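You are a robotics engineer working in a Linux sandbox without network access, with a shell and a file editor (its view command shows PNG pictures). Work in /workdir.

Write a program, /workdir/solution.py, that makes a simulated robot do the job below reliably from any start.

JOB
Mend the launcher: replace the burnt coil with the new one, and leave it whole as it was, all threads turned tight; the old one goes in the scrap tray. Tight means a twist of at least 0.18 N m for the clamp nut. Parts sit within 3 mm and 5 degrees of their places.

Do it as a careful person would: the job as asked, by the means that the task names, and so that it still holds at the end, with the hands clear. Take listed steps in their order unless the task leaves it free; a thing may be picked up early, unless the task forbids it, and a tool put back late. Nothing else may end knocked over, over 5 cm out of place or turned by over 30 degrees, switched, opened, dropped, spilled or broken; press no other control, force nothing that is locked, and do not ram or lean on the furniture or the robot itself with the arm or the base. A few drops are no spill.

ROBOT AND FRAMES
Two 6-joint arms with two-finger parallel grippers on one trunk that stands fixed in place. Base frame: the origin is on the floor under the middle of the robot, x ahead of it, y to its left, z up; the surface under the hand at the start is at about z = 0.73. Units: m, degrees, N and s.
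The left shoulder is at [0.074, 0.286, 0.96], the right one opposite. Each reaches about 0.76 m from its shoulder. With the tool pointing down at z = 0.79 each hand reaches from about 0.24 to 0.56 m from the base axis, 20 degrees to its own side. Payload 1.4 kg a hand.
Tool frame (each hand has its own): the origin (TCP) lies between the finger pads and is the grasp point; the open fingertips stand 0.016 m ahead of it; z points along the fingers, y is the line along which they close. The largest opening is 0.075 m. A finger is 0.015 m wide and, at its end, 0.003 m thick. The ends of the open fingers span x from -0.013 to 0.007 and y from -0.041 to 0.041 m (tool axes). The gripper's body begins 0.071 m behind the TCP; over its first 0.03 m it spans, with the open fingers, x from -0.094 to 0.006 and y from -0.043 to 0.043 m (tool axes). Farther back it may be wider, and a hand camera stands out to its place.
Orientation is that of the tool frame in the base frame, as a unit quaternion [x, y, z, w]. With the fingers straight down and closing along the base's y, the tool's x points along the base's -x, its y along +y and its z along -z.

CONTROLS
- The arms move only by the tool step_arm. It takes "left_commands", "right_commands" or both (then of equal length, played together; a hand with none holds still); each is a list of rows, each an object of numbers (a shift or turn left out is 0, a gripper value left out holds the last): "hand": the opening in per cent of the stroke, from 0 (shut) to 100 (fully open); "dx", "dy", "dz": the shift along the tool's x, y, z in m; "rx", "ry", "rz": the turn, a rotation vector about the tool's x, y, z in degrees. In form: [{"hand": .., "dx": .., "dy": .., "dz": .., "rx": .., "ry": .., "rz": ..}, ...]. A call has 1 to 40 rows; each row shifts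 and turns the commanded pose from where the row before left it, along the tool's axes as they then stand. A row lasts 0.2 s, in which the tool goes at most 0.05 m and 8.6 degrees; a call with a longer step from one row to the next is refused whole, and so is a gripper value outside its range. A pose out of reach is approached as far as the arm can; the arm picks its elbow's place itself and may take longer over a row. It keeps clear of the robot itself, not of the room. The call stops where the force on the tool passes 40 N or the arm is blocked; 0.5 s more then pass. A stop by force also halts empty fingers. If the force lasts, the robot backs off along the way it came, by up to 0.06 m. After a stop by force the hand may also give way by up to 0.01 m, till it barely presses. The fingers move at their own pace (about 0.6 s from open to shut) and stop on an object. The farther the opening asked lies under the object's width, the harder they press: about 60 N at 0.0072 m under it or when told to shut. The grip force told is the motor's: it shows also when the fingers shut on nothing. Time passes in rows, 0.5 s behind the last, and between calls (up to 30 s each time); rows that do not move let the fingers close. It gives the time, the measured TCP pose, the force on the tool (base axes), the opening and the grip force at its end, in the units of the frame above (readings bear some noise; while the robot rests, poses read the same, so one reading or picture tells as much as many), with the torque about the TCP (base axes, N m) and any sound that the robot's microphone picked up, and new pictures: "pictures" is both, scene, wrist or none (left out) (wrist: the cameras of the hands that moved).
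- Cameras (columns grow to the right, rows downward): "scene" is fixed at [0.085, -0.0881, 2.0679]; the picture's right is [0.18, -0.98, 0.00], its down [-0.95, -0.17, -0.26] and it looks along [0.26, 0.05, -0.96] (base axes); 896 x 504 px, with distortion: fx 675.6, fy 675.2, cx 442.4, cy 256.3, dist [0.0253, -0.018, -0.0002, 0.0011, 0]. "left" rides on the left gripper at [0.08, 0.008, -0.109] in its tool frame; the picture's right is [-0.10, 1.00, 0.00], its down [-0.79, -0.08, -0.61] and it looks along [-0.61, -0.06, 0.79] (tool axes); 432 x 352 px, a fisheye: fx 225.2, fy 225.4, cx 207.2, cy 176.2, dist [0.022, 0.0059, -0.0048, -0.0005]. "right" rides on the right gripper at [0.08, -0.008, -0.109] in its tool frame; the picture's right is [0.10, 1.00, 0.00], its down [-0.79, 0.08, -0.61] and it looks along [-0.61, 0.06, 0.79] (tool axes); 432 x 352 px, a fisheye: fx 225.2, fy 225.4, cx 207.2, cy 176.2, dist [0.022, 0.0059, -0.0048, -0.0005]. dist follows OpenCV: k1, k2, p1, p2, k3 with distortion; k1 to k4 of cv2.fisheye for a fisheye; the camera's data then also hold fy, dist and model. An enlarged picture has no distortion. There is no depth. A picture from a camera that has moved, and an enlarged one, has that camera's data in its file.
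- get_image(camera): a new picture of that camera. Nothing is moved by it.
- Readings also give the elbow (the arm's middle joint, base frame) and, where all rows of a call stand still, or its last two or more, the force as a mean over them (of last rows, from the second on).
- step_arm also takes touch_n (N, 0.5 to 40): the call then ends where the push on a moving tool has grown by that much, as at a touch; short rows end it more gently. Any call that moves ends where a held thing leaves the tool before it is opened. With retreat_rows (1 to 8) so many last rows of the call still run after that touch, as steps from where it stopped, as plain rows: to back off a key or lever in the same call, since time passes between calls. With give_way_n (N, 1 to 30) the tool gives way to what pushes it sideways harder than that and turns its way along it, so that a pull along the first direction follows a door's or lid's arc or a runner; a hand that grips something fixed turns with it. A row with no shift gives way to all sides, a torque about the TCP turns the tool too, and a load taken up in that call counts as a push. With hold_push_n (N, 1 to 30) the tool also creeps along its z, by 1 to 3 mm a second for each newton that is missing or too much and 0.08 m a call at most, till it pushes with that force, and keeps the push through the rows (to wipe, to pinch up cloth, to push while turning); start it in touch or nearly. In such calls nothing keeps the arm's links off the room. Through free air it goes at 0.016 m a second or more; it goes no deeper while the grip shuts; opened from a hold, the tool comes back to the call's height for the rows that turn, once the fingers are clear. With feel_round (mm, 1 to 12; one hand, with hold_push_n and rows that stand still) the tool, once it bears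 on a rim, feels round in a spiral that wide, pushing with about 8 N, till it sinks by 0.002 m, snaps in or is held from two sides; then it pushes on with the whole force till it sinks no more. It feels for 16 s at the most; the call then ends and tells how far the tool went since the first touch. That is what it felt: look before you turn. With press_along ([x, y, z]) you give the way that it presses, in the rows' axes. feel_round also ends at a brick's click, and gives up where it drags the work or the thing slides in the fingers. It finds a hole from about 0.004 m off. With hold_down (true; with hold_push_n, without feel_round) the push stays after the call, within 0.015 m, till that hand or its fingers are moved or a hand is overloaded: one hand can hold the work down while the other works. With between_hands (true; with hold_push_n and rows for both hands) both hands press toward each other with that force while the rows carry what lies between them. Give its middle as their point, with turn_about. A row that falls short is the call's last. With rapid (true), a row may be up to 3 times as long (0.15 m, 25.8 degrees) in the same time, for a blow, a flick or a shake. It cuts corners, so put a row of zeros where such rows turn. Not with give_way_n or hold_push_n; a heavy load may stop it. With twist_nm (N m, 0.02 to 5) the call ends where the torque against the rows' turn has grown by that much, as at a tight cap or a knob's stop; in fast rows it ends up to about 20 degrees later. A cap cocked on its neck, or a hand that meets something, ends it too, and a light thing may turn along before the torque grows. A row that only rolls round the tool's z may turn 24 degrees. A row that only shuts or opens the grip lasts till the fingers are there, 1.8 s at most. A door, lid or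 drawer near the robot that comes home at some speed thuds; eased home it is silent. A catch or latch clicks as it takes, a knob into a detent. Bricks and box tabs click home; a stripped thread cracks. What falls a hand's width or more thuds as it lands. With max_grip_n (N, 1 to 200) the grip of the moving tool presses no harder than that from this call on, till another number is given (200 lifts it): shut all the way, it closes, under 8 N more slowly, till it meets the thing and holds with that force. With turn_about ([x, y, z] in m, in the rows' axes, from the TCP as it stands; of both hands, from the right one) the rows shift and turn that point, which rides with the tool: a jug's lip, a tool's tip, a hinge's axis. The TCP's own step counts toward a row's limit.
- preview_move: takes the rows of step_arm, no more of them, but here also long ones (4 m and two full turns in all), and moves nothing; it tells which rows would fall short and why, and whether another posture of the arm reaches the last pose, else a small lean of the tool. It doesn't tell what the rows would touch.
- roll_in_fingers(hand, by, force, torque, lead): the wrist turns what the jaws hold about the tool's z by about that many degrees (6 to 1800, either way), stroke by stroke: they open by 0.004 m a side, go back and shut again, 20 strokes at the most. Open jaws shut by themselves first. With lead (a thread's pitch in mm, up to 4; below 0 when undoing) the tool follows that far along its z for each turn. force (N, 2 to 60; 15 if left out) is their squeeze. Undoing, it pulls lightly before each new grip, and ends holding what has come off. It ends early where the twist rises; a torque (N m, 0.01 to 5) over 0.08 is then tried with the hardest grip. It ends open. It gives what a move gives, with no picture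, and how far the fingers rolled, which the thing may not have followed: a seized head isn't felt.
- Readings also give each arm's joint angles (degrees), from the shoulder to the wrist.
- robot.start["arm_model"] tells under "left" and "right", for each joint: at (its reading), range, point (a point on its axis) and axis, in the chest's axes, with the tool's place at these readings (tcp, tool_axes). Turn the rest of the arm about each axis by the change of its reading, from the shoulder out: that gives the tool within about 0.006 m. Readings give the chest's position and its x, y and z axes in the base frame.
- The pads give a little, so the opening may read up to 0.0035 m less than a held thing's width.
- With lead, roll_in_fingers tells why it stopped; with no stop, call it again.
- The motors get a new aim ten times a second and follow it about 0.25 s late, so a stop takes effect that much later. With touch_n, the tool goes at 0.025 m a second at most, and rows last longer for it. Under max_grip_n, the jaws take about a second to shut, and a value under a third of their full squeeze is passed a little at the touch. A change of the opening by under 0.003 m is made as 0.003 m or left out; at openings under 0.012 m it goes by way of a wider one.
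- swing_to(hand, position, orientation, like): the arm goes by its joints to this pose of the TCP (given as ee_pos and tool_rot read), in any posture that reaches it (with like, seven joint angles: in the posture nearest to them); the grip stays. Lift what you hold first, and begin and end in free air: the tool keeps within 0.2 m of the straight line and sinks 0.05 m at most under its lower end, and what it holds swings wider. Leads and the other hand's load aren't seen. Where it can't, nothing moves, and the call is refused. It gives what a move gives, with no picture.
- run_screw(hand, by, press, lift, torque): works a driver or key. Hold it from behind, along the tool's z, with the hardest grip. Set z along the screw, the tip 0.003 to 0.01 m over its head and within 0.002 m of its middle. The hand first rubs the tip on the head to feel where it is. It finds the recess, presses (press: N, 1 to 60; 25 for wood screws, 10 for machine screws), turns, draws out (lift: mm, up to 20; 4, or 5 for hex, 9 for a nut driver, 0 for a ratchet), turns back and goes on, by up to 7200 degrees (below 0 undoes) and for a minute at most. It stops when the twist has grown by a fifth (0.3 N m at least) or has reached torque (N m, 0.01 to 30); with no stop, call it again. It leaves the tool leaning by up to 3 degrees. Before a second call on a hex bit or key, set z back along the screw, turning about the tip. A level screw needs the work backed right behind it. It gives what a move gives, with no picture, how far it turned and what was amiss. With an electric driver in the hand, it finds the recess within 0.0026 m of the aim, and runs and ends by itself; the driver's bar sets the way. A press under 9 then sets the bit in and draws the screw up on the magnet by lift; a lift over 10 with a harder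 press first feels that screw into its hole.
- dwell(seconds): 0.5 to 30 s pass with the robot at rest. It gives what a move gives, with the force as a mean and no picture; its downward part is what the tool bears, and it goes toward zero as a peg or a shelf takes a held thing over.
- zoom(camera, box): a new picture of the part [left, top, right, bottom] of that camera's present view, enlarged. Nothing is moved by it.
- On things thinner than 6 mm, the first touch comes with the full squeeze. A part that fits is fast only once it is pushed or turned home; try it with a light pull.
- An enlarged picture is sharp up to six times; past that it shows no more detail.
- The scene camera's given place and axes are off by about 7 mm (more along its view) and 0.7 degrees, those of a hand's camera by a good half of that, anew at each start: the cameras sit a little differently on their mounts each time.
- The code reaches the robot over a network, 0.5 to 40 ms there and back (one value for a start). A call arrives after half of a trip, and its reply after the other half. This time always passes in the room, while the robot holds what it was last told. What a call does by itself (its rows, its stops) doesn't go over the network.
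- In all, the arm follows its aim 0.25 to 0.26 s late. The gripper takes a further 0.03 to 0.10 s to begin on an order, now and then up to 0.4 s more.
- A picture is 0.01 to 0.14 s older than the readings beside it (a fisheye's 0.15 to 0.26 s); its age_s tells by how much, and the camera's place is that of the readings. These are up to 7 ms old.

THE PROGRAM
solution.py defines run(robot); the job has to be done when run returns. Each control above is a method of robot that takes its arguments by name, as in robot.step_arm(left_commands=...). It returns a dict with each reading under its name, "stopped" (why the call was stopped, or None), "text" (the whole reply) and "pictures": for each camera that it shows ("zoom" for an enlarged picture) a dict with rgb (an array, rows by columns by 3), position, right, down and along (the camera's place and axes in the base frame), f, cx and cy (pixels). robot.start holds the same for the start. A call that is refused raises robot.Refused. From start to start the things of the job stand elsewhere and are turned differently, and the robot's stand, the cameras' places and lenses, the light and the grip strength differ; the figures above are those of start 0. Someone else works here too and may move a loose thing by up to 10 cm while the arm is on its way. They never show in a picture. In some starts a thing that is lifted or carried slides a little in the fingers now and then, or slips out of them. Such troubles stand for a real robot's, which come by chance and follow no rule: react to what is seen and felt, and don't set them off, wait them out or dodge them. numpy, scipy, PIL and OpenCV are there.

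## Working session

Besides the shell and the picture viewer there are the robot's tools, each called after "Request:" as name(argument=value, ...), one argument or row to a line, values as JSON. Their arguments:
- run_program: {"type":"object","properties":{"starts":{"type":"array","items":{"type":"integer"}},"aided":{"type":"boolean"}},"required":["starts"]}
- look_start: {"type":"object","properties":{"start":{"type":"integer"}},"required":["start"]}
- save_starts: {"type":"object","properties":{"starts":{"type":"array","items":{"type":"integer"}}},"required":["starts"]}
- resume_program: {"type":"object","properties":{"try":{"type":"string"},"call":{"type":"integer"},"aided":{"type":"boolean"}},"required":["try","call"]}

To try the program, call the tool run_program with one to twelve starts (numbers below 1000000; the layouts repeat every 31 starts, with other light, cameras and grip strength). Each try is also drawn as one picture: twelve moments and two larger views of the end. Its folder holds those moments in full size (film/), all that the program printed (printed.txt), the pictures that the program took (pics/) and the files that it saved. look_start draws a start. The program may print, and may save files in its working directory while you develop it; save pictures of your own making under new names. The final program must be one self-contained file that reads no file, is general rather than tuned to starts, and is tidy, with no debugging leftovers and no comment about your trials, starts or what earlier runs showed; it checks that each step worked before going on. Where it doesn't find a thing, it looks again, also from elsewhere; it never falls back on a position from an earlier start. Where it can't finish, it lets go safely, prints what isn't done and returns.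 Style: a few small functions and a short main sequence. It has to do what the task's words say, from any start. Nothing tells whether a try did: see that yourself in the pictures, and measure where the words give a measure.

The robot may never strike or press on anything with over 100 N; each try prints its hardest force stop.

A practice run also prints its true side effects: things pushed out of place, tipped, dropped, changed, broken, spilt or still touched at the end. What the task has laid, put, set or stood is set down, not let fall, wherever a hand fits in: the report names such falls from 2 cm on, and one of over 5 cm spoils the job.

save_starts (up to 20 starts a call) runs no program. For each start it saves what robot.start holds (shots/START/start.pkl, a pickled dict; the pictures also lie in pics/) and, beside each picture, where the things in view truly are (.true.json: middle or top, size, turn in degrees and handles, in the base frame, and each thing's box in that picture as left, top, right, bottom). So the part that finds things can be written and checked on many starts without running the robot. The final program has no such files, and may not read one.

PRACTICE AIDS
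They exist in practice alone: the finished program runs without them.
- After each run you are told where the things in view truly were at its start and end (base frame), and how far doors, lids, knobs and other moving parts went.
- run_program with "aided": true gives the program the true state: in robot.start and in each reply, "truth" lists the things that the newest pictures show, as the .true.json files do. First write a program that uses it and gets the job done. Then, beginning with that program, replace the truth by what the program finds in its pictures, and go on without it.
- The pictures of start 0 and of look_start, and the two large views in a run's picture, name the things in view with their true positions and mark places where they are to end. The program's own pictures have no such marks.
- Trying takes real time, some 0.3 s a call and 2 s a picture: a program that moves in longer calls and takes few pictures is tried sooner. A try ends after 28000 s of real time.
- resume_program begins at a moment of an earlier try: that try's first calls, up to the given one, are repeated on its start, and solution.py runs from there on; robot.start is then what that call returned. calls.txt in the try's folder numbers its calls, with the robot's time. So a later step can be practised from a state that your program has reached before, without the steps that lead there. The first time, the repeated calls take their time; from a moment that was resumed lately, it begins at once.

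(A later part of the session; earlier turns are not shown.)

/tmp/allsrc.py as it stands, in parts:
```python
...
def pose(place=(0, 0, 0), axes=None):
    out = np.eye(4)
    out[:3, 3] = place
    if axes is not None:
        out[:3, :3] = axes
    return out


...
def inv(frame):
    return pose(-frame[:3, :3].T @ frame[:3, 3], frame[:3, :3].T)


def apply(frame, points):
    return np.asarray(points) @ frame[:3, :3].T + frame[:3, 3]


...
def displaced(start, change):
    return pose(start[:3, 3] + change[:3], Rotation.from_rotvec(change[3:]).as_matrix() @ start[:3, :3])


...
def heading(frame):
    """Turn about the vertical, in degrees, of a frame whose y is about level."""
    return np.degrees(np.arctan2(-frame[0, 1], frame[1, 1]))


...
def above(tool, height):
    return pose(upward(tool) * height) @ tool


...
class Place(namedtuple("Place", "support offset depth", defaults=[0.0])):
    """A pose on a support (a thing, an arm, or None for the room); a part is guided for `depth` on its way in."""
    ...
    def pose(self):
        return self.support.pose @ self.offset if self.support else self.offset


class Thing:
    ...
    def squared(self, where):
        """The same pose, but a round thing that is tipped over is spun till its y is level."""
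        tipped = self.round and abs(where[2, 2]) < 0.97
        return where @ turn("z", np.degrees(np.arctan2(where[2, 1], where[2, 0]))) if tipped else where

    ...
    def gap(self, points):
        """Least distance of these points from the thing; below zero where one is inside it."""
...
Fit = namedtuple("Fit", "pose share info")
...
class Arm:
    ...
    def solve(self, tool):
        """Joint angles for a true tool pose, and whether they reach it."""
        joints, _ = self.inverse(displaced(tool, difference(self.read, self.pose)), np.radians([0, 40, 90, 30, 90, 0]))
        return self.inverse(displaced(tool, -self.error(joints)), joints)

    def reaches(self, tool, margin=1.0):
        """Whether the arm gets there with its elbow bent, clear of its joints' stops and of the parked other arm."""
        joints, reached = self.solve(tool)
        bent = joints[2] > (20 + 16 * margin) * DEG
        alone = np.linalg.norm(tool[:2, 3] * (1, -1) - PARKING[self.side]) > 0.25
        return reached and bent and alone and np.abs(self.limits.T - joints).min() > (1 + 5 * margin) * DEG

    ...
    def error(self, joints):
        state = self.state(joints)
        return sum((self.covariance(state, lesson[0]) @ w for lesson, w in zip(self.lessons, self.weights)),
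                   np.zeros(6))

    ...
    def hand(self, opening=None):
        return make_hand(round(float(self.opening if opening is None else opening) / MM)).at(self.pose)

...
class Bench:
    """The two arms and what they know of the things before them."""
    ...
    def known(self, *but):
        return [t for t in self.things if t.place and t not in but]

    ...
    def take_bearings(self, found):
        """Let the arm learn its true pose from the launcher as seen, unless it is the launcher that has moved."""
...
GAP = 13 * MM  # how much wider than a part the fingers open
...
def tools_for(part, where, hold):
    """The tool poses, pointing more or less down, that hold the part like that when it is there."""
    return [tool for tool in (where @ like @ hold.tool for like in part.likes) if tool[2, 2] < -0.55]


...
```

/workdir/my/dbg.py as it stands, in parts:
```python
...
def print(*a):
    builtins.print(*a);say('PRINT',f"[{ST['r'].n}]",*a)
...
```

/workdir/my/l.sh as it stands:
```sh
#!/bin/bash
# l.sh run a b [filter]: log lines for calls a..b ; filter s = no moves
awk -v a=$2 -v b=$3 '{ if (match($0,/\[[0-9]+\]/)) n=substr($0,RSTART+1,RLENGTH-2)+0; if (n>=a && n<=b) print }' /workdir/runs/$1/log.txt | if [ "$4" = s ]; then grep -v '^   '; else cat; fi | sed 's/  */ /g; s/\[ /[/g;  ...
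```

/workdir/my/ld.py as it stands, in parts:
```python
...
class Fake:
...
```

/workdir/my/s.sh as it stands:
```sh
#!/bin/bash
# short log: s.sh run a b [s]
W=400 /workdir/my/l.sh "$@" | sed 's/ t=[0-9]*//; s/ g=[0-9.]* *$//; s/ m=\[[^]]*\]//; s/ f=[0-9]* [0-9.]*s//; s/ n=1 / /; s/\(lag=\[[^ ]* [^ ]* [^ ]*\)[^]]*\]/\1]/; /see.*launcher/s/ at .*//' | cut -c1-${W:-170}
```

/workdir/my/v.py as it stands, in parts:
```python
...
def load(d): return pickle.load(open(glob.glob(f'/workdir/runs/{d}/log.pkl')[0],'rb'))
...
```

```bash
cd /workdir/my; cat > st.py <<'E'
# rebuilds the bench at a logged sighting: b,part,e = state(run,n)
from v import *
def state(r,n):
    L=load(r);rob=Fake(0);rob.start=L[0]['start'];b=Bench(rob)
    for e in L[1:]:
        if e['n']>n: break
        if e['kind']=='wide': b.bare_mat=np.unpackbits(e['bare'])[:b.bare_mat.size].reshape(b.bare_mat.shape).astype(bool);continue
        a=b.arm=b.arms[e['side']];a.read,a.joints,a.travel,a.mount,a.opening=e['read'],e['q'],e['travel'],e['mount'],e['w'];a.pose=displaced(a.read,a.error(a.joints));last=e
        if e['name']=='launcher' and e['found'][1]>=.64: b.take_bearings(Fit(a.pose@a.mount@inv(e['pose'])@e['found'][0],*e['found'][1:]))
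    e=last;free=list(b.things)
    for name,P in [(e['name'],e['found'][0])]+e['others']:
        t=next((t for t in free if t.name==name),None)
        if t: free.remove(t);t.place=Place(None,t.squared(P))
    return b,next(t for t in b.things if t.name==e['name']),e
def why(b,arm,part,hold):
    F=np.vstack([arm.hand(hold.width+x).points for x in (0,GAP)])
    for tool in tools_for(part,part.pose,hold):
        q,ok=arm.solve(tool)
        if ok: print('  h',round(heading(tool)),'q',np.degrees(q).round(),'lim',np.degrees(np.abs(arm.limits.T-q).min()).round(1),'up',arm.reaches(above(tool,.05),0),'table',((apply(tool,F)[:,2].min()-apply(part.pose,part.points)[:,2].min())*1e3).round(1),[(t.name,round(g*1e3,1)) for t in b.known(part) for g in [t.gap(apply(tool,F))] if g<.005])
E
cat > t7.py <<'E'
from st import *
for n in (553,558,617,622,681,686):
    b,p,e=state('028_start66',n);print(n);why(b,b.arm,p,p.holds[67])
for n in (289,368):
    b,p,e=state('028_start65',n);print(n);why(b,b.arm,p,p.holds[49 if n<300 else 67])
E
PYTHONPATH=.:$PYTHONPATH python3 t7.py; cd ..; my/s.sh 028_start65 287 294; my/s.sh 028_start65 366 372; grep -A3 "^release\|^ ->" runs/028_start66/log.txt | tail -8 | cut -c1-100; my/s.sh 028_start66 930 940
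```

```text
553
  h 62 q [ 34.  73.  63.  86. 107. -22.] lim 1.9 up False table -0.8 [('launcher', np.float64(-3.5)), ('clamp nut', np.float64(-4.4)), ('clamp nut', np.float64(-6.0))]
  h -118 q [-11.  38. 152. -18.  51. 112.] lim 5.9 up True table 0.4 []
558
  h 62 q [ 33.  71.  66.  84. 106. -24.] lim 4.3 up False table 0.9 [('launcher', np.float64(-4.3)), ('clamp nut', np.float64(-4.4)), ('clamp nut', np.float64(-5.3))]
  h -118 q [-12.  40. 150. -16.  49. 110.] lim 7.9 up True table -3.5 []
617
  h -90 q [-12.  67.  73.  56.  50.  75.] lim 32.3 up True table 0.1 []
  h 90 q [ 27.  87.  32.  88. 125. -55.] lim 0.1 up False table -0.7 [('launcher', np.float64(-4.5))]
622
  h -90 q [-13.  70.  70.  60.  49.  74.] lim 28.1 up True table -4.9 []
  h 90 q [ 27.  85.  35.  87. 122. -57.] lim 1.1 up False table 0.9 [('launcher', np.float64(-5.3))]
681
  h -90 q [-9. 60. 88. 45. 50. 79.] lim 38.6 up True table -0.1 []
  h 90 q [ 32.  84.  38.  88. 122. -50.] lim 0.1 up False table -0.3 [('launcher', np.float64(-4.6)), ('burnt coil', np.float64(2.5))]
686
  h -90 q [-9. 62. 85. 48. 48. 78.] lim 39.9 up True table -4.7 []
  h 90 q [ 32.  82.  40.  86. 120. -52.] lim 1.6 up False table 1.3 [('launcher', np.float64(-4.8))]
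289
  h -45 q [ 7. 71. 66. 72. 59. 45.] lim 16.1 up True table 1.3 [('launcher', np.float64(-5.2)), ('clamp bridge', np.float64(-2.5)), ('burnt coil', np.float64(-10.2))]
  h -60 q [ 5. 62. 84. 55. 54. 58.] lim 33.1 up True table 1.7 [('launcher', np.float64(-4.1)), ('clamp bridge', np.float64(-1.0)), ('burnt coil', np.float64(-1.4)), ('new coil', np.float64(-4.7))]
  h -75 q [  3.  54. 101.  36.  51.  74.] lim 43.5 up True table 1.8 [('launcher', np.float64(-3.1)), ('clamp bridge', np.float64(-1.8)), ('new coil', np.float64(-12.7))]
  h -90 q [  2.  47. 117.  15.  50.  93.] lim 24.8 up True table 1.8 [('launcher', np.float64(-2.4)), ('clamp bridge', np.float64(2.0)), ('new coil', np.float64(-8.4))]
  h -105 q [  4.  42. 132.  -8.  53. 114.] lim 4.2 up True table 1.9 [('new coil', np.float64(-6.5))]
  h 150 q [  48.   44.  125.    3.  129. -106.] lim 12.4 up True table 1.3 []
  h 135 q [ 48.  50. 110.  25. 130. -86.] lim 32.4 up True table 0.9 []
  h 120 q [ 47.  58.  93.  45. 127. -68.] lim 42.8 up True table 0.6 []
  h 105 q [ 45.  66.  75.  63. 123. -53.] lim 24.7 up True table 0.4 []
  h 90 q [ 42.  76.  56.  80. 118. -40.] lim 8.2 up True table 0.3 []
368
  h 150 q [  49.   45.  122.    6.  129. -104.] lim 14.2 up True table 0.7 []
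  h 135 q [ 50.  52. 106.  28. 130. -84.] lim 34.1 up True table 0.4 []
  h 120 q [ 48.  59.  89.  48. 127. -66.] lim 39.6 up True table 0.1 []
  h 105 q [ 46.  68.  71.  67. 123. -52.] lim 21.4 up True table -0.0 []
  h 90 q [ 43.  79.  49.  84. 118. -39.] lim 4.2 up False table -0.1 []
  h -45 q [ 9. 70. 65. 71. 59. 47.] lim 16.6 up True table 1.7 [('launcher', np.float64(-4.5)), ('clamp bridge', np.float64(-2.3)), ('burnt coil', np.float64(-16.1))]
  h -60 q [ 6. 61. 84. 54. 54. 60.] lim 34.2 up True table 1.8 [('launcher', np.float64(-4.4)), ('clamp bridge', np.float64(-2.3)), ('burnt coil', np.float64(-2.3)), ('new coil', np.float64(-3.1))]
  h -75 q [  5.  53. 101.  34.  51.  77.] lim 41.1 up True table 1.8 [('launcher', np.float64(-1.6)), ('clamp bridge', np.float64(-0.2)), ('new coil', np.float64(-12.5))]
  h -90 q [  5.  46. 118.  13.  51.  96.] lim 22.1 up True table 1.9 [('launcher', np.float64(-0.7)), ('clamp bridge', np.float64(-2.4)), ('new coil', np.float64(-11.6))]
  h -105 q [  6.  42. 132.  -9.  54. 117.] lim 1.5 up True table 2.0 [('new coil', np.float64(-9.3))]
 [287] r n=2 p=[398.7 -131.9 38.9] h=90 lag=[0.1 1.3 0.4] f=[-3.9 -2.6 1.6] w=38.9
 see[289] clamp nut 0.92 g=27 d=[0.4 0.4 0.5 0.1 0. -0.] at [398.8 -138.7 10.2] h=0 tilt=179.2 [([0.399, -0.139, 0.741], 100.0, 180), ([0.556, -0.17, 0.804], -90.0, 0)]
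 [290] r p=[397.8 -133.5 35.7] h=90 lag=[-0.7 0.7 1.2] f=[-3.7 -3.6 1.4] w=38.9
 [291] r p=[398.1 -132.8 31.8] h=90 lag=[-1. 1.1 1.3] f=[-2.2 -1.6 1.] w=38.9
 [292] r p=[397.8 -133.2 27.8] h=90 lag=[-1.6 0.8 1.3] f=[0.7 0.5 0.5] w=38.9
 [293] r p=[398.6 -133.1 26.1] h=90 lag=[-1.4 0.7 3.6] f=[-1.5 -0.4 3.7] w=38.9
 [294] r p=[399.2 -134.2 25.7] h=90 lag=[-0.9 -0.5 7.2] f=[0. 0.5 9.] w=38.9
PRINT [294] Trying again: the fingers met something on their way to the clamp nut.
back_off[294]
 [366] r n=5 p=[396.6 -123.5 38.1] h=105 lag=[-1. -1.1 -0.6] f=[3.2 3.2 -2.] w=39.2
 see[368] clamp nut 0.91 g=27 d=[0.3 1.5 1.2 -0.2 0. 0.] at [399.2 -126.5 11.1] h=0 tilt=179.1 [([0.399, -0.127, 0.741], 100.0, 180), ([0.556, -0.17, 0.804], -90.0, 0)]
 [369] r p=[397.7 -120.7 35.3] h=105 lag=[-1.1 -0.6 0.5] f=[-1.7 -3.7 1.1] w=39.2
 [370] r p=[397.7 -120.7 31.3] h=105 lag=[-1.1 -0.6 0.5] f=[-0.7 -1. 1.6] w=39.2
 [371] r p=[397.3 -120.9 27.2] h=105 lag=[-1.5 -0.7 0.4] f=[-2.9 -4.1 2.5] w=39.2
 [372] r p=[397.7 -120.9 27.] h=105 lag=[-1.4 -0.7 4.2] f=[-3.1 -3.4 5.] w=38.9
PRINT [372] Trying again: the fingers met something on their way to the clamp nut.
back_off[372]
   [921] r t=1353 n=1 p=[ 389.8 -210.1   21.7] h=-0 lag=[-0.8 -0.6  1.8 -0.2  0.1 -0.1] f=[-3.2 -0.7
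   [922] r t=1354 n=1 p=[ 390.  -209.9   22. ] h=-0 lag=[-0.6 -0.4  1.1 -0.2  0.1 -0.1] f=[-2.  -1.2
   [923] r t=1354 n=1 p=[ 390.2 -209.5   22.5] h=-0 lag=[-0.3  0.   0.6 -0.2  0.1 -0.1] f=[-0.8  0.2
--
 -> right hold 67 [ 393.  -225.    22.9] h=40 tilt=90.0 7.8s
approach[928] clamp bridge 
   [929] r t=1373 n=28 p=[ 392.7 -233.1   61.2] h=-90 lag=[-1.  -0.5 -0.5 -0.2  0.2  0.3] f=[ 1.4 -0
   [930] sync moved=[ 0.3  0.  -0.2] lag=[-0.7 -0.5 -0.7]
 [930] sync moved=[0.3 0. -0.2] lag=[-0.7 -0.5 -0.7]
 [931] r n=0 p=[393.4 -232.7 61.7] h=-90 lag=[-0.2 -0.1 -0.1] f=[-1.1 0.3 -1.] w=28.3
 see[933] clamp bridge 0.84 g=49 d=[0.1 -1.8 1.3 0.4 0.3 -0.1] at [393.5 -211.7 15.1] h=180 tilt=179.4 [([0.392, -0.196, 0.745], 90.0, 180)]
 [934] r n=2 p=[394. -234. 39.1] h=-90 lag=[0.4 0.4 1.2] f=[-2. 0.8 2.9] w=28.3
 see[936] clamp bridge 0.88 g=49 d=[0.5 0.8 -0.9 -0.1 0.3 -0.] at [394. -210.9 14.2] h=180 tilt=179.2 [([0.392, -0.195, 0.745], 90.0, 180)]
 [937] r p=[394.8 -232.6 38.4] h=-90 lag=[1.3 1.6 4.5] f=[-2.8 0.3 5.2] w=28.3
 [938] r p=[394.8 -231.2 37.6] h=-90 lag=[1.9 3.5 7.7] f=[-1.2 -0.3 6.9] w=28.3
PRINT [938] Trying again: the fingers met something on their way to the clamp bridge.
back_off[938]
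 [939] r n=3 p=[394.8 -231.2 37.6] h=-90 lag=[1.9 3.5 7.7] f=[-1.3 0.3 6.1] w=28.3
 [940] r n=5 p=[395.4 -233.2 60.] h=-90 lag=[0.1 -1.9 -2.6] f=[1. -0.9 -1.7] w=41.2
PRINT [940] Stopped: it failed eight times. Not done: take off the clamp bridge; put the burnt coil in the scrap tray; seat the new coil; put the clamp bridge back; screw
persist[940] leave
```

```bash
cd /workdir; ls; ls src my; wc -l src/*
```

```text
my
old
pics
runs
shots
solution.py
src
start0
my:
_head.py
a.jpg
a.png
b.jpg
ba.py
ba1.pkl
ba2.py
ba_b.py
ba_c.py
ba_coil.py
ba_fing.py
ba_l.py
ba_n2.py
ba_nut.py
build.sh
cr.py
dbg.py
dev.py
drop.py
exp1.py
exp10.py
exp11.py
exp2.py
exp3.py
exp4.py
exp5.py
exp6.py
exp7.py
exp8.py
exp9.py
fing.py
fitx.py
gp.py
head.py
head1.py
kin.py
l.sh
lay.py
ld.py
lib0.py
lift.py
m.py
mat.py
model0.py
none.py
pairs.py
pl.py
pl2.py
reg.py
rep.py
s.sh
sc0.jpg
sc12.jpg
sc24.jpg
sp.py
spots.py
st.py
t.sh
t1.py
t2.py
t3.py
t4.py
t5.py
t6.py
t7.py
tug.py
v.py
vv.py
w.py

src:
a_vision.py
b_models.py
c_arm.py
d_bench.py
e_handling.py
f_job.py
  492 src/a_vision.py
  106 src/b_models.py
  255 src/c_arm.py
  190 src/d_bench.py
  361 src/e_handling.py
  110 src/f_job.py
 1514 total
```

```bash
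cd /workdir; cat src/a_vision.py
```

```text
"""Mend the ball launcher: swap its burnt coil for the new one and clamp it tight again.

Things are found by fitting their shapes to the hand cameras' pictures. The launcher also serves as
the landmark from which each arm learns the error of its own readings.
"""
import contextlib
import copy
import functools
import itertools
from collections import namedtuple

import cv2
import numpy as np
from scipy.linalg import block_diag
from scipy.spatial import ConvexHull
from scipy.spatial.transform import Rotation

MM = 0.001
DEG = np.pi / 180
UP = np.array([0.0, 0.0, 1.0])
TABLE = 0.732
DICE = np.random.default_rng(0)


class Setback(Exception):
    """A step did not work out and is worth another try."""


class Stuck(Exception):
    """The job cannot be finished."""


# ---------------------------------------------------------------- poses (4 x 4 matrices)

def pose(place=(0, 0, 0), axes=None):
    out = np.eye(4)
    out[:3, 3] = place
    if axes is not None:
        out[:3, :3] = axes
    return out


def turn(axis, degrees):
    return pose(axes=Rotation.from_euler(axis, degrees, degrees=True).as_matrix())


def rise(height):
    return pose((0, 0, height))


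def inv(frame):
    return pose(-frame[:3, :3].T @ frame[:3, 3], frame[:3, :3].T)


def apply(frame, points):
    return np.asarray(points) @ frame[:3, :3].T + frame[:3, 3]


def unit(vectors):
    return vectors / (np.linalg.norm(vectors, axis=-1, keepdims=True) + 1e-12)


def to_twist(frame):
    return np.r_[frame[:3, 3], Rotation.from_matrix(frame[:3, :3]).as_rotvec()]


def from_twist(twist):
    return pose(twist[:3], Rotation.from_rotvec(twist[3:]).as_matrix())


def difference(to, start):
    """Shift and rotation vector from one pose to another, in base axes."""
    return np.r_[to[:3, 3] - start[:3, 3], Rotation.from_matrix(to[:3, :3] @ start[:3, :3].T).as_rotvec()]


def displaced(start, change):
    return pose(start[:3, 3] + change[:3], Rotation.from_rotvec(change[3:]).as_matrix() @ start[:3, :3])


def apart(a, b):
    """Distance, and angle in degrees, between two poses."""
    return np.linalg.norm(difference(a, b).reshape(2, 3), axis=1) / (1, DEG)


def lever(offset):
    """The matrix that carries a small shift and rotation over to a point that far away."""
    out = np.eye(6)
    out[:3, 3:] = np.cross(np.eye(3), offset).T
    return out


def heading(frame):
    """Turn about the vertical, in degrees, of a frame whose y is about level."""
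    return np.degrees(np.arctan2(-frame[0, 1], frame[1, 1]))


def wrap(degrees):
    return (degrees + 180) % 360 - 180


def on_table(place, degrees=0.0):
    return pose((place[0], place[1], TABLE)) @ turn("z", degrees)


def upward(tool):
    """The steepest way along the pads: straight up, unless the fingers close along a slant."""
    return unit(UP - tool[2, 1] * tool[:3, 1])


def above(tool, height):
    return pose(upward(tool) * height) @ tool


# ---------------------------------------------------------------- shapes

# Typical look of each surface: log brightness against the mat, log red/green, log blue/green.
PAINT = {
    "mat": (0.0, -0.2, 0.22), "wood": (0.3, 0.2, -0.27), "grey": (0.1, -0.04, 0.0),
    "steel": (0.25, -0.02, 0.02), "yellow": (0.05, 0.15, -0.76), "orange": (-0.15, 0.54, -0.46),
    "black": (-0.8, 0.0, 0.02), "hole": (-2.0, 0.0, 0.02), "brass": (0.1, 0.35, -0.7),
    "white": (0.4, 0.0, 0.0), "copper": (-0.4, 0.51, -0.47), "ring": (-0.6, 0.1, -0.25),
    "soot": (-1.0, 0.22, -0.16), "char": (-1.5, 0.08, -0.05), "red": (-0.3, 1.0, -0.06),
    "rust": (-0.9, 0.6, -0.5), "glare": (0.7, 0.0, 0.0),
}
BACKDROPS = np.array([PAINT[name] for name in ("mat", "wood", "grey", "grey")])
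FAR = 9.0


class Solid:
    """A convex piece of a thing, given by its corners in mm."""

    def __init__(self, corners, paint, traced=True):
        self.corners = np.asarray(corners, float) * MM
        self.paint = np.array(PAINT[paint])
        self.traced = traced
        hull = ConvexHull(self.corners)
        _, first = np.unique(hull.equations.round(5), axis=0, return_index=True)
        self.planes = hull.equations[first]
        ends, faces = [], []
        for i, neighbours in enumerate(hull.neighbors):
            for k, j in enumerate(neighbours):
                if i < j and hull.equations[i, :3] @ hull.equations[j, :3] < 0.9999:
                    ends.append(np.delete(hull.simplices[i], k))
                    faces.append(hull.equations[[i, j]])
        self.ends, self.faces = np.array(ends), np.array(faces)
        self.sharp = np.sum(self.faces[:, 0, :3] * self.faces[:, 1, :3], axis=1) < 0.6

    def edges_seen_from(self, eye):
        front = (self.faces[..., :3] @ eye + self.faces[..., 3] > 0).sum(axis=1)
        return self.corners[self.ends[(front == 1) | ((front == 2) & self.sharp)]]


def box(xs, ys, zs):
    return np.array(list(itertools.product(xs, ys, zs)), float)


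def drum(radius, zs, sides=24):
    angles = np.arange(sides) * 2 * np.pi / sides
    return np.array([(radius * np.cos(a), radius * np.sin(a), z) for z in zs for a in angles])


class Place(namedtuple("Place", "support offset depth", defaults=[0.0])):
    """A pose on a support (a thing, an arm, or None for the room); a part is guided for `depth` on its way in."""

    @property
    def pose(self):
        return self.support.pose @ self.offset if self.support else self.offset


class Thing:
    """A rigid thing: its solids and the place where it is believed to be.

    `likes` are the turns that leave it looking the same, `rests` the ways it can lie on a table
    (the proper one first) and `holds` the ways to grip it (the best one first).
    """

    def __init__(self, name, solids, colour=None, likes=(), rests=(np.eye(4),), holds=(), creased=True):
        self.name, self.solids, self.colour, self.creased = name, solids, colour, creased
        self.likes, self.holds, self.round, self.place = likes, holds, len(likes) > 8, None
        self.planes = np.vstack([s.planes for s in solids])
        self.starts = np.cumsum([0] + [len(s.planes) for s in solids[:-1]])
        self.bounds = np.array([(s.corners.min(axis=0), s.corners.max(axis=0)) for s in solids])
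        edges = np.vstack([s.corners[s.ends] for s in solids])
        points = np.vstack([np.linspace(a, b, int(np.linalg.norm(b - a) / (6 * MM)) + 2) for a, b in edges])
        self.points = points[np.unique((points / (2 * MM)).round(), axis=0, return_index=True)[1]]
        self.middle = (edges.min(axis=(0, 1)) + edges.max(axis=(0, 1))) / 2
        self.radius = np.linalg.norm(self.points - self.middle, axis=1).max()
        self.rests = [rise(max(-apply(rest, edges)[..., 2].min(), 0)) @ rest for rest in rests]

    def at(self, where):
        ghost = copy.copy(self)
        ghost.place = Place(None, where)
        return ghost

    def is_on(self, support):
        return self.place is not None and self.place.support is support

    @property
    def pose(self):
        return self.place.pose

    @property
    def centre(self):
        return apply(self.pose, self.middle)

    def fits(self, where, wanted, distance, degrees):
        """Whether two poses of this thing are the same to within these bounds."""
        if self.round:
            angle = np.degrees(np.arccos(np.clip(where[:3, 2] @ wanted[:3, 2], -1, 1)))
        else:
            angle = min(apart(where @ like, wanted)[1] for like in self.likes)
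        return apart(where, wanted)[0] < distance and angle < degrees

    def squared(self, where):
        """The same pose, but a round thing that is tipped over is spun till its y is level."""
        tipped = self.round and abs(where[2, 2]) < 0.97
        return where @ turn("z", np.degrees(np.arctan2(where[2, 1], where[2, 0]))) if tipped else where

    def lying_at(self, spot):
        """Poses in which the thing may lie on a level surface there, no two of them alike."""
        poses = []
        for rest in self.rests:
            for degrees in range(0, 360, 15):
                if degrees and self.fits(turn("z", degrees) @ rest, rest, MM, 1):
                    break
                poses.append(pose(spot) @ turn("z", degrees) @ rest)
        return poses

    def whereabouts(self):
        """Its pose and, for a loose part, the other ways in which it might be lying there."""
        foot = np.r_[self.centre[:2], apply(self.pose, self.points)[:, 2].min()]
        return [self.pose] + (self.lying_at(foot) if self.holds and not self.place.support else [])

    def tumbled_at(self, spot):
        """Poses turned every which way, as after a fall."""
        turns = Rotation.from_quat(DICE.normal(size=(2400 // len(self.likes), 4)))
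        return [pose(spot) @ self.rests[0] @ pose(axes=axes) for axes in turns.as_matrix()]

    def gap(self, points):
        """Least distance of these points from the thing; below zero where one is inside it."""
        local = apply(inv(self.pose), points)
        local = local[np.linalg.norm(local - self.middle, axis=1) < self.radius + 30 * MM]
        heights = np.maximum.reduceat(local @ self.planes[:, :3].T + self.planes[:, 3], self.starts, axis=1)
        beyond = np.maximum(self.bounds[:, 0] - local[:, None], local[:, None] - self.bounds[:, 1]).max(axis=2)
        return np.maximum(heights, beyond).min(initial=30 * MM)


# ---------------------------------------------------------------- fitting shapes to pictures

class View:
    """An undistorted picture with the pose of its camera."""

    def __init__(self, rgb, focal, centre, where):
        self.rgb, self.f, self.centre, self.pose = rgb.astype(np.float32), focal, np.array(centre), where
        self.size = np.array(rgb.shape[1::-1])
        red, green, blue = cv2.split(np.log(cv2.GaussianBlur(self.rgb, (0, 0), 0.8) + 10))
        self.look = cv2.merge([0.35 * red + 0.5 * green + 0.15 * blue, red - green, blue - green])

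    def shrunk(self, times):
        rgb = cv2.resize(self.rgb, None, fx=1 / times, fy=1 / times, interpolation=cv2.INTER_AREA)
        return View(rgb, self.f / times, (self.centre + 0.5) / times - 0.5, self.pose)

    def project(self, points):
        local = apply(inv(self.pose), points)
        return self.centre + self.f * local[..., :2] / np.maximum(local[..., 2:], 5 * MM)

    def rays(self, pixels):
        flat = (np.asarray(pixels, float) - self.centre) / self.f
        return np.concatenate([flat, np.ones_like(flat[..., :1])], axis=-1) @ self.pose[:3, :3].T

    def pixels(self, step):
        return np.stack(np.meshgrid(*(np.arange(0, n + step, step) for n in self.size)), axis=-1)

    def shows(self, pixels, margin=3):
        return np.all((pixels >= margin) & (pixels < self.size - margin), axis=-1)


def sample(image, pixels):
    grid = pixels.reshape(len(pixels), -1, 2).astype(np.float32)
    values = cv2.remap(image, grid, None, cv2.INTER_LINEAR, borderMode=cv2.BORDER_REPLICATE)
    return values.reshape(pixels.shape[:-1] + (-1,))


def cast(view, things, pixels):
    """Depth, paint and surface normal of what the model shows at these pixels."""
    rays = view.rays(pixels)
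    depth, paint, normal = np.full(len(rays), FAR), np.zeros((len(rays), 3)), np.zeros((len(rays), 3))
    for thing in things:
        normals = thing.planes[:, :3] @ thing.pose[:3, :3].T
        gaps = normals @ (view.pose[:3, 3] - thing.pose[:3, 3]) + thing.planes[:, 3]
        slopes = normals @ rays.T + 1e-12
        reach = -gaps[:, None] / slopes
        enter, leave = np.where(slopes < 0, reach, 0), np.where(slopes > 0, reach, FAR)
        for solid, first in zip(thing.solids, thing.starts):
            rows = slice(first, first + len(solid.planes))
            near = enter[rows].max(axis=0)
            hit = (near > 0) & (near < leave[rows].min(axis=0)) & (near < depth)
            depth[hit], paint[hit] = near[hit], solid.paint
            normal[hit] = normals[rows][enter[rows][:, hit].argmax(axis=0)]
    return depth, paint, normal


def covered(view, things, pixels):
    return (cast(view, things, pixels.reshape(-1, 2))[0] < FAR).reshape(pixels.shape[:-1])


def edge_points(view, thing):
    """Evenly spread points on the thing's edges that face the camera, and their normals in the picture."""
    eye, spacing = view.pose[:3, 3], view.size[0] / 108
    edges = apply(thing.pose, np.vstack([s.edges_seen_from(apply(inv(thing.pose), eye))
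                                         for s in thing.solids if s.traced]))
    ends = np.clip(view.project(edges), -view.size, 2 * view.size)
    run = np.r_[0, np.cumsum(np.linalg.norm(ends[:, 1] - ends[:, 0], axis=1))]
    along = np.interp(np.arange(spacing / 2, run[-1], spacing), run, np.arange(len(run)))
    start, stop = edges[along.astype(int)].transpose(1, 0, 2)
    points = start + (stop - start) * (along % 1)[:, None]
    across = unit(view.project(points + unit(stop - start) * 0.1 * MM) - view.project(points))[:, ::-1] * (1, -1)
    inside = view.shows(view.project(points)) & ((points - eye) @ view.pose[:3, 2] > 20 * MM)
    return points[inside], across[inside]


def outline(view, thing, others):
    """The edge points that should show, their normals, and the change of look across for each backdrop."""
    points, across = edge_points(view, thing)
    probes = view.project(points) + np.array([-3.0, -0.3, 0.3, 3.0])[:, None, None] * across
    depth, paint, normal = (a.reshape((4, len(points)) + a.shape[1:])
                            for a in cast(view, [thing] + others, probes.reshape(-1, 2)))
    sides = np.where(depth[1:3, :, None, None] < FAR, paint[1:3, :, None], BACKDROPS)
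    sides[normal[1:3] @ UP > 0.9, -1] = PAINT["glare"]
    change = unit((sides[1] - sides[0]) * (0.5, 1, 1)) * [[1], [0.85], [0.85], [0.75]]
    visible = depth[1:3].min(axis=0) > apply(inv(view.pose), points)[:, 2] * (1 - 4 / view.f) - 1.5 * MM
    plain = np.all((paint[0] == paint[1]) & (paint[2] == paint[3]), axis=1)
    before, bend, after = np.sum(normal[:-1] * normal[1:], axis=2)
    crease = (bend < 0.7) & (np.minimum(before, after) > 0.9) & thing.creased
    keep = visible & plain & (change[:, 0].any(axis=1) | crease)
    return points[keep], across[keep], change[keep]


def edge_score(view, pixels, across, change):
    """How well the picture shows the expected edges (rows) at the given pixels (columns), 0 to 1."""
    step = sample(view.look, pixels + 1.5 * across[:, None]) - sample(view.look, pixels - 1.5 * across[:, None])
    step = step * (0.5, 1, 1)
    size = np.linalg.norm(step, axis=-1) + 1e-6
    match = np.maximum((change @ step.transpose(0, 2, 1)).max(axis=1), 0)
    score = np.maximum(match ** 2 / size, 0.5 * size * ~change[:, :1].any(axis=2))
    return score / (score + 0.15)


def find_edges(view, pixels, across, change, reach):
    """Offset in pixels from each model point to its edge in the picture, and a weight."""
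    offsets = np.arange(-reach - 0.5, reach + 0.6, 0.5)
    line = pixels[:, None] + offsets[:, None] * across[:, None]
    score = strength = edge_score(view, line, across, change)
    if reach <= 3:
        side = across[:, None, ::-1] * (1, -1)
        step = sum(sample(view.rgb, line + k * side + 0.75 * across[:, None])
                   - sample(view.rgb, line + k * side - 0.75 * across[:, None]) for k in (-1, 0, 1))
        strength = np.linalg.norm(step, axis=-1)
    before, here, after = strength[:, :-2], strength[:, 1:-1], strength[:, 2:]
    merit = (here >= before) * (here > after) * score[:, 1:-1]
    best = (merit * np.sqrt(here) * np.exp(-0.5 * (offsets[1:-1] / reach) ** 2)).argmax(axis=1)
    at = np.arange(len(best)), best
    shift = 0.25 * (after[at] - before[at]) / np.maximum(2 * here[at] - before[at] - after[at], 1e-6)
    return offsets[1:-1][best] + np.clip(shift, -0.25, 0.25), np.clip((merit[at] - 0.12) / 0.3, 0, 1)


def edge_slopes(view, points, across, frame):
    """How far the edge points move along their normals, in pixels, per unit of twist in the frame."""
    local, pixels = apply(inv(frame), points), view.project(points)
    return np.stack([np.sum((view.project(apply(frame @ from_twist(d), local)) - pixels) * across, axis=1) / 1e-5
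                     for d in np.eye(6) * 1e-5], axis=-1)


def slide(view, thing, others, reach):
    """Shift the thing across the line of sight, by up to `reach`, to where it scores best: (score, pose)."""
    points, across, change = outline(view, thing, others)
    if len(points) < 20:
        return 0.0, thing.pose
    scale = apply(inv(view.pose), points)[:, 2].mean() / view.f
    most = int(np.clip(reach / scale / 1.5, 1, 16))
    steps = 1.5 * np.arange(-most, most + 1)
    shifts = np.stack(np.meshgrid(steps, steps), axis=-1).reshape(-1, 2)
    some = slice(None, None, len(points) // 100 + 1)
    score = edge_score(view, view.project(points)[some, None] + shifts, across[some], change[some]).mean(axis=0)
    score *= 1 - 0.05 * np.sum(shifts ** 2, axis=1) / steps[-1] ** 2
    return score.max(), pose(view.pose[:3, :2] @ shifts[score.argmax()] * scale) @ thing.pose


Fit = namedtuple("Fit", "pose share info")
ROUGH, FINE = [[6, 5, 4], [4, 3, 2]], [[6, 5, 4], [3, 2.5, 2], [2, 2]]


def fit(view, thing, others, carried, spread, stages):
    """Move the thing, and those it carries, till its edges meet the picture's.

    `spread` is the expected error in mm and degrees, `stages` the search widths in pixels. Gives the
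    pose, the share of the edges that were found, and the information matrix in the thing's frame.
    """
    prior = np.diag(1 / np.repeat(np.multiply(spread, (MM, DEG)), 3) ** 2)
    if thing.round:
        prior[5, 5] = 1e12
    where, info, share = thing.pose, prior, 0.0
    slack = np.clip(0.25 * MM * view.f / apart(where, view.pose)[0], 1, 2)
    for reaches in stages:
        riders = [t.at(where @ t.place.offset) for t in carried]
        points, across, change = outline(view, thing.at(where), others + riders)
        if len(points) < 20:
            return Fit(where, 0.0, prior)
        local = apply(inv(where), points)
        for reach in reaches:
            points, twist, step = apply(where, local), to_twist(inv(thing.pose) @ where), np.zeros(6)
            slope = edge_slopes(view, points, across, where)
            miss, weight = find_edges(view, view.project(points), across, change, reach)
            for scale in (reach, reach / 2, reach / 4, reach / 4):
                trust = weight / (1 + ((miss - slope @ step) / scale) ** 2) ** 2 / max(reach / 2, 1) ** 2
                info = prior + slope.T @ (slope * trust[:, None])
                step = np.linalg.solve(info, slope.T @ (trust * miss) - prior @ twist)
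            where = where @ from_twist(step)
            share = np.sum((weight > 0.1) & (np.abs(miss - slope @ step) < slack)) / (len(points) + 10)
    return Fit(where, share, info)


def recognise(view, thing, guesses, others, reach, carried=(), spread=(10, 5)):
    """The best fit that starts from one of the guessed poses, which may be off by up to `reach`."""
    coarse = view.shrunk(3)
    starts = sorted((slide(coarse, thing.at(guess), others, reach) for guess in guesses), key=lambda s: -s[0])
    where = fit(view, thing.at(guesses[0]), others, carried, (3, 0.3), FINE[:2]).pose
    best = fit(view, thing.at(where), others, carried, spread, FINE[2:])
    for _, where in starts[:3 + len(guesses) // 40] + [(0, guesses[0])]:
        where = fit(coarse, thing.at(where), others, carried, spread, ROUGH).pose
        best = max(best, fit(view, thing.at(where), others, carried, spread, FINE), key=lambda f: f.share)
        if best.share > 0.85:
            break
    for farther in (-0.012, 0.012, -0.025, 0.025):
        where = pose((apply(best.pose, thing.middle) - view.pose[:3, 3]) * farther) @ best.pose
        best = max(best, fit(view, thing.at(where), others, carried, spread, FINE[1:]), key=lambda f: f.share)
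    return best


# ---------------------------------------------------------------- the table seen from above

CELL = 3 * MM
GRID = np.stack(np.meshgrid(np.arange(0.15, 0.69, CELL), np.arange(-0.6, 0.55, CELL), indexing="ij"), axis=-1)
COLOURS = {
    "mat": lambda light, red, blue: blue - red > 0.17,
    "yellow": lambda light, red, blue: (blue < -0.35) & (red < -0.42 * blue),
    "red": lambda light, red, blue: (red > 0.4) & (abs(blue) < 0.28 * red),
    "orange": lambda light, red, blue: (red > 0.38) & (abs(blue + 0.85 * red) < 0.4 * red),
    "dark": lambda light, red, blue: np.clip(-light - 0.1, 0, 1) * ((-0.5 < blue) & (blue - red < 0.15) & (red < 0.7)),
}


def coloured(look, colour):
    return COLOURS[colour](*np.moveaxis(look, -1, 0))


def from_above(view, height, screens):
    """The look of each cell of the table at that height, and which cells show past the screening things."""
    points = np.dstack([GRID, np.full(GRID.shape[:2], TABLE + height)])
    pixels = view.project(points)
    screened = cv2.dilate(covered(view, screens, view.pixels(4)).astype(np.float32), np.ones((3, 3)))
    seen = (view.shows(pixels) & (sample(screened, pixels / 4)[..., 0] < 0.5)
            & (apply(inv(view.pose), points)[..., 2] > 20 * MM))
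    mat = coloured(view.look, "mat")
    return sample(view.look, pixels) - (np.median(view.look[mat | ~mat.any(), 0]), 0, 0), seen


def likely_spots(view, thing, screens, grounds):
    """Where on the table or the grounds there are patches of the thing's colour and size, the likeliest first."""
    height = min(apply(thing.rests[0], thing.middle)[2], 25 * MM)
    look, seen = from_above(view, height, screens)
    patches = np.dstack([coloured(look, colour) * seen for colour in (thing.colour, "mat")]).astype(np.float32)
    inner, outer = (cv2.GaussianBlur(patches, (0, 0), k * thing.radius / CELL) for k in (0.4, 1.2))
    nearby = np.exp(-np.sum((GRID - thing.centre[:2]) ** 2, axis=-1) / 0.15 ** 2) if thing.place else 0
    merit = (inner[..., 0] - outer[..., 0]) * (0.15 + outer[..., 1] + nearby)
    spots = []
    while merit.max() > 0.01 and len(spots) < 4:
        spot = GRID.reshape(-1, 2)[merit.argmax()]
        for _ in range(4):
            near = np.linalg.norm(GRID - spot, axis=-1) < 1.2 * thing.radius
            spot, merit[near] = np.average(GRID[near], axis=0, weights=patches[near, 0] + 1e-6), 0
        if all(np.linalg.norm(spot - other[:2]) > thing.radius / 2 for other in spots):
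            spots.append(np.r_[spot, TABLE + height])
    return [footing(view, spot, height, grounds) for spot in spots]


def footing(view, point, height, grounds):
    """The spot on the table or the grounds under a thing that shows at this point and is that high at its middle."""
    eye, pixel = view.pose[:3, 3], view.project([point])
    ray = view.rays(pixel)[0]
    level = max(TABLE, eye[2] + cast(view, grounds, pixel)[0][0] * ray[2])
    return eye + ray * (level + height - eye[2]) / ray[2] - UP * height
```

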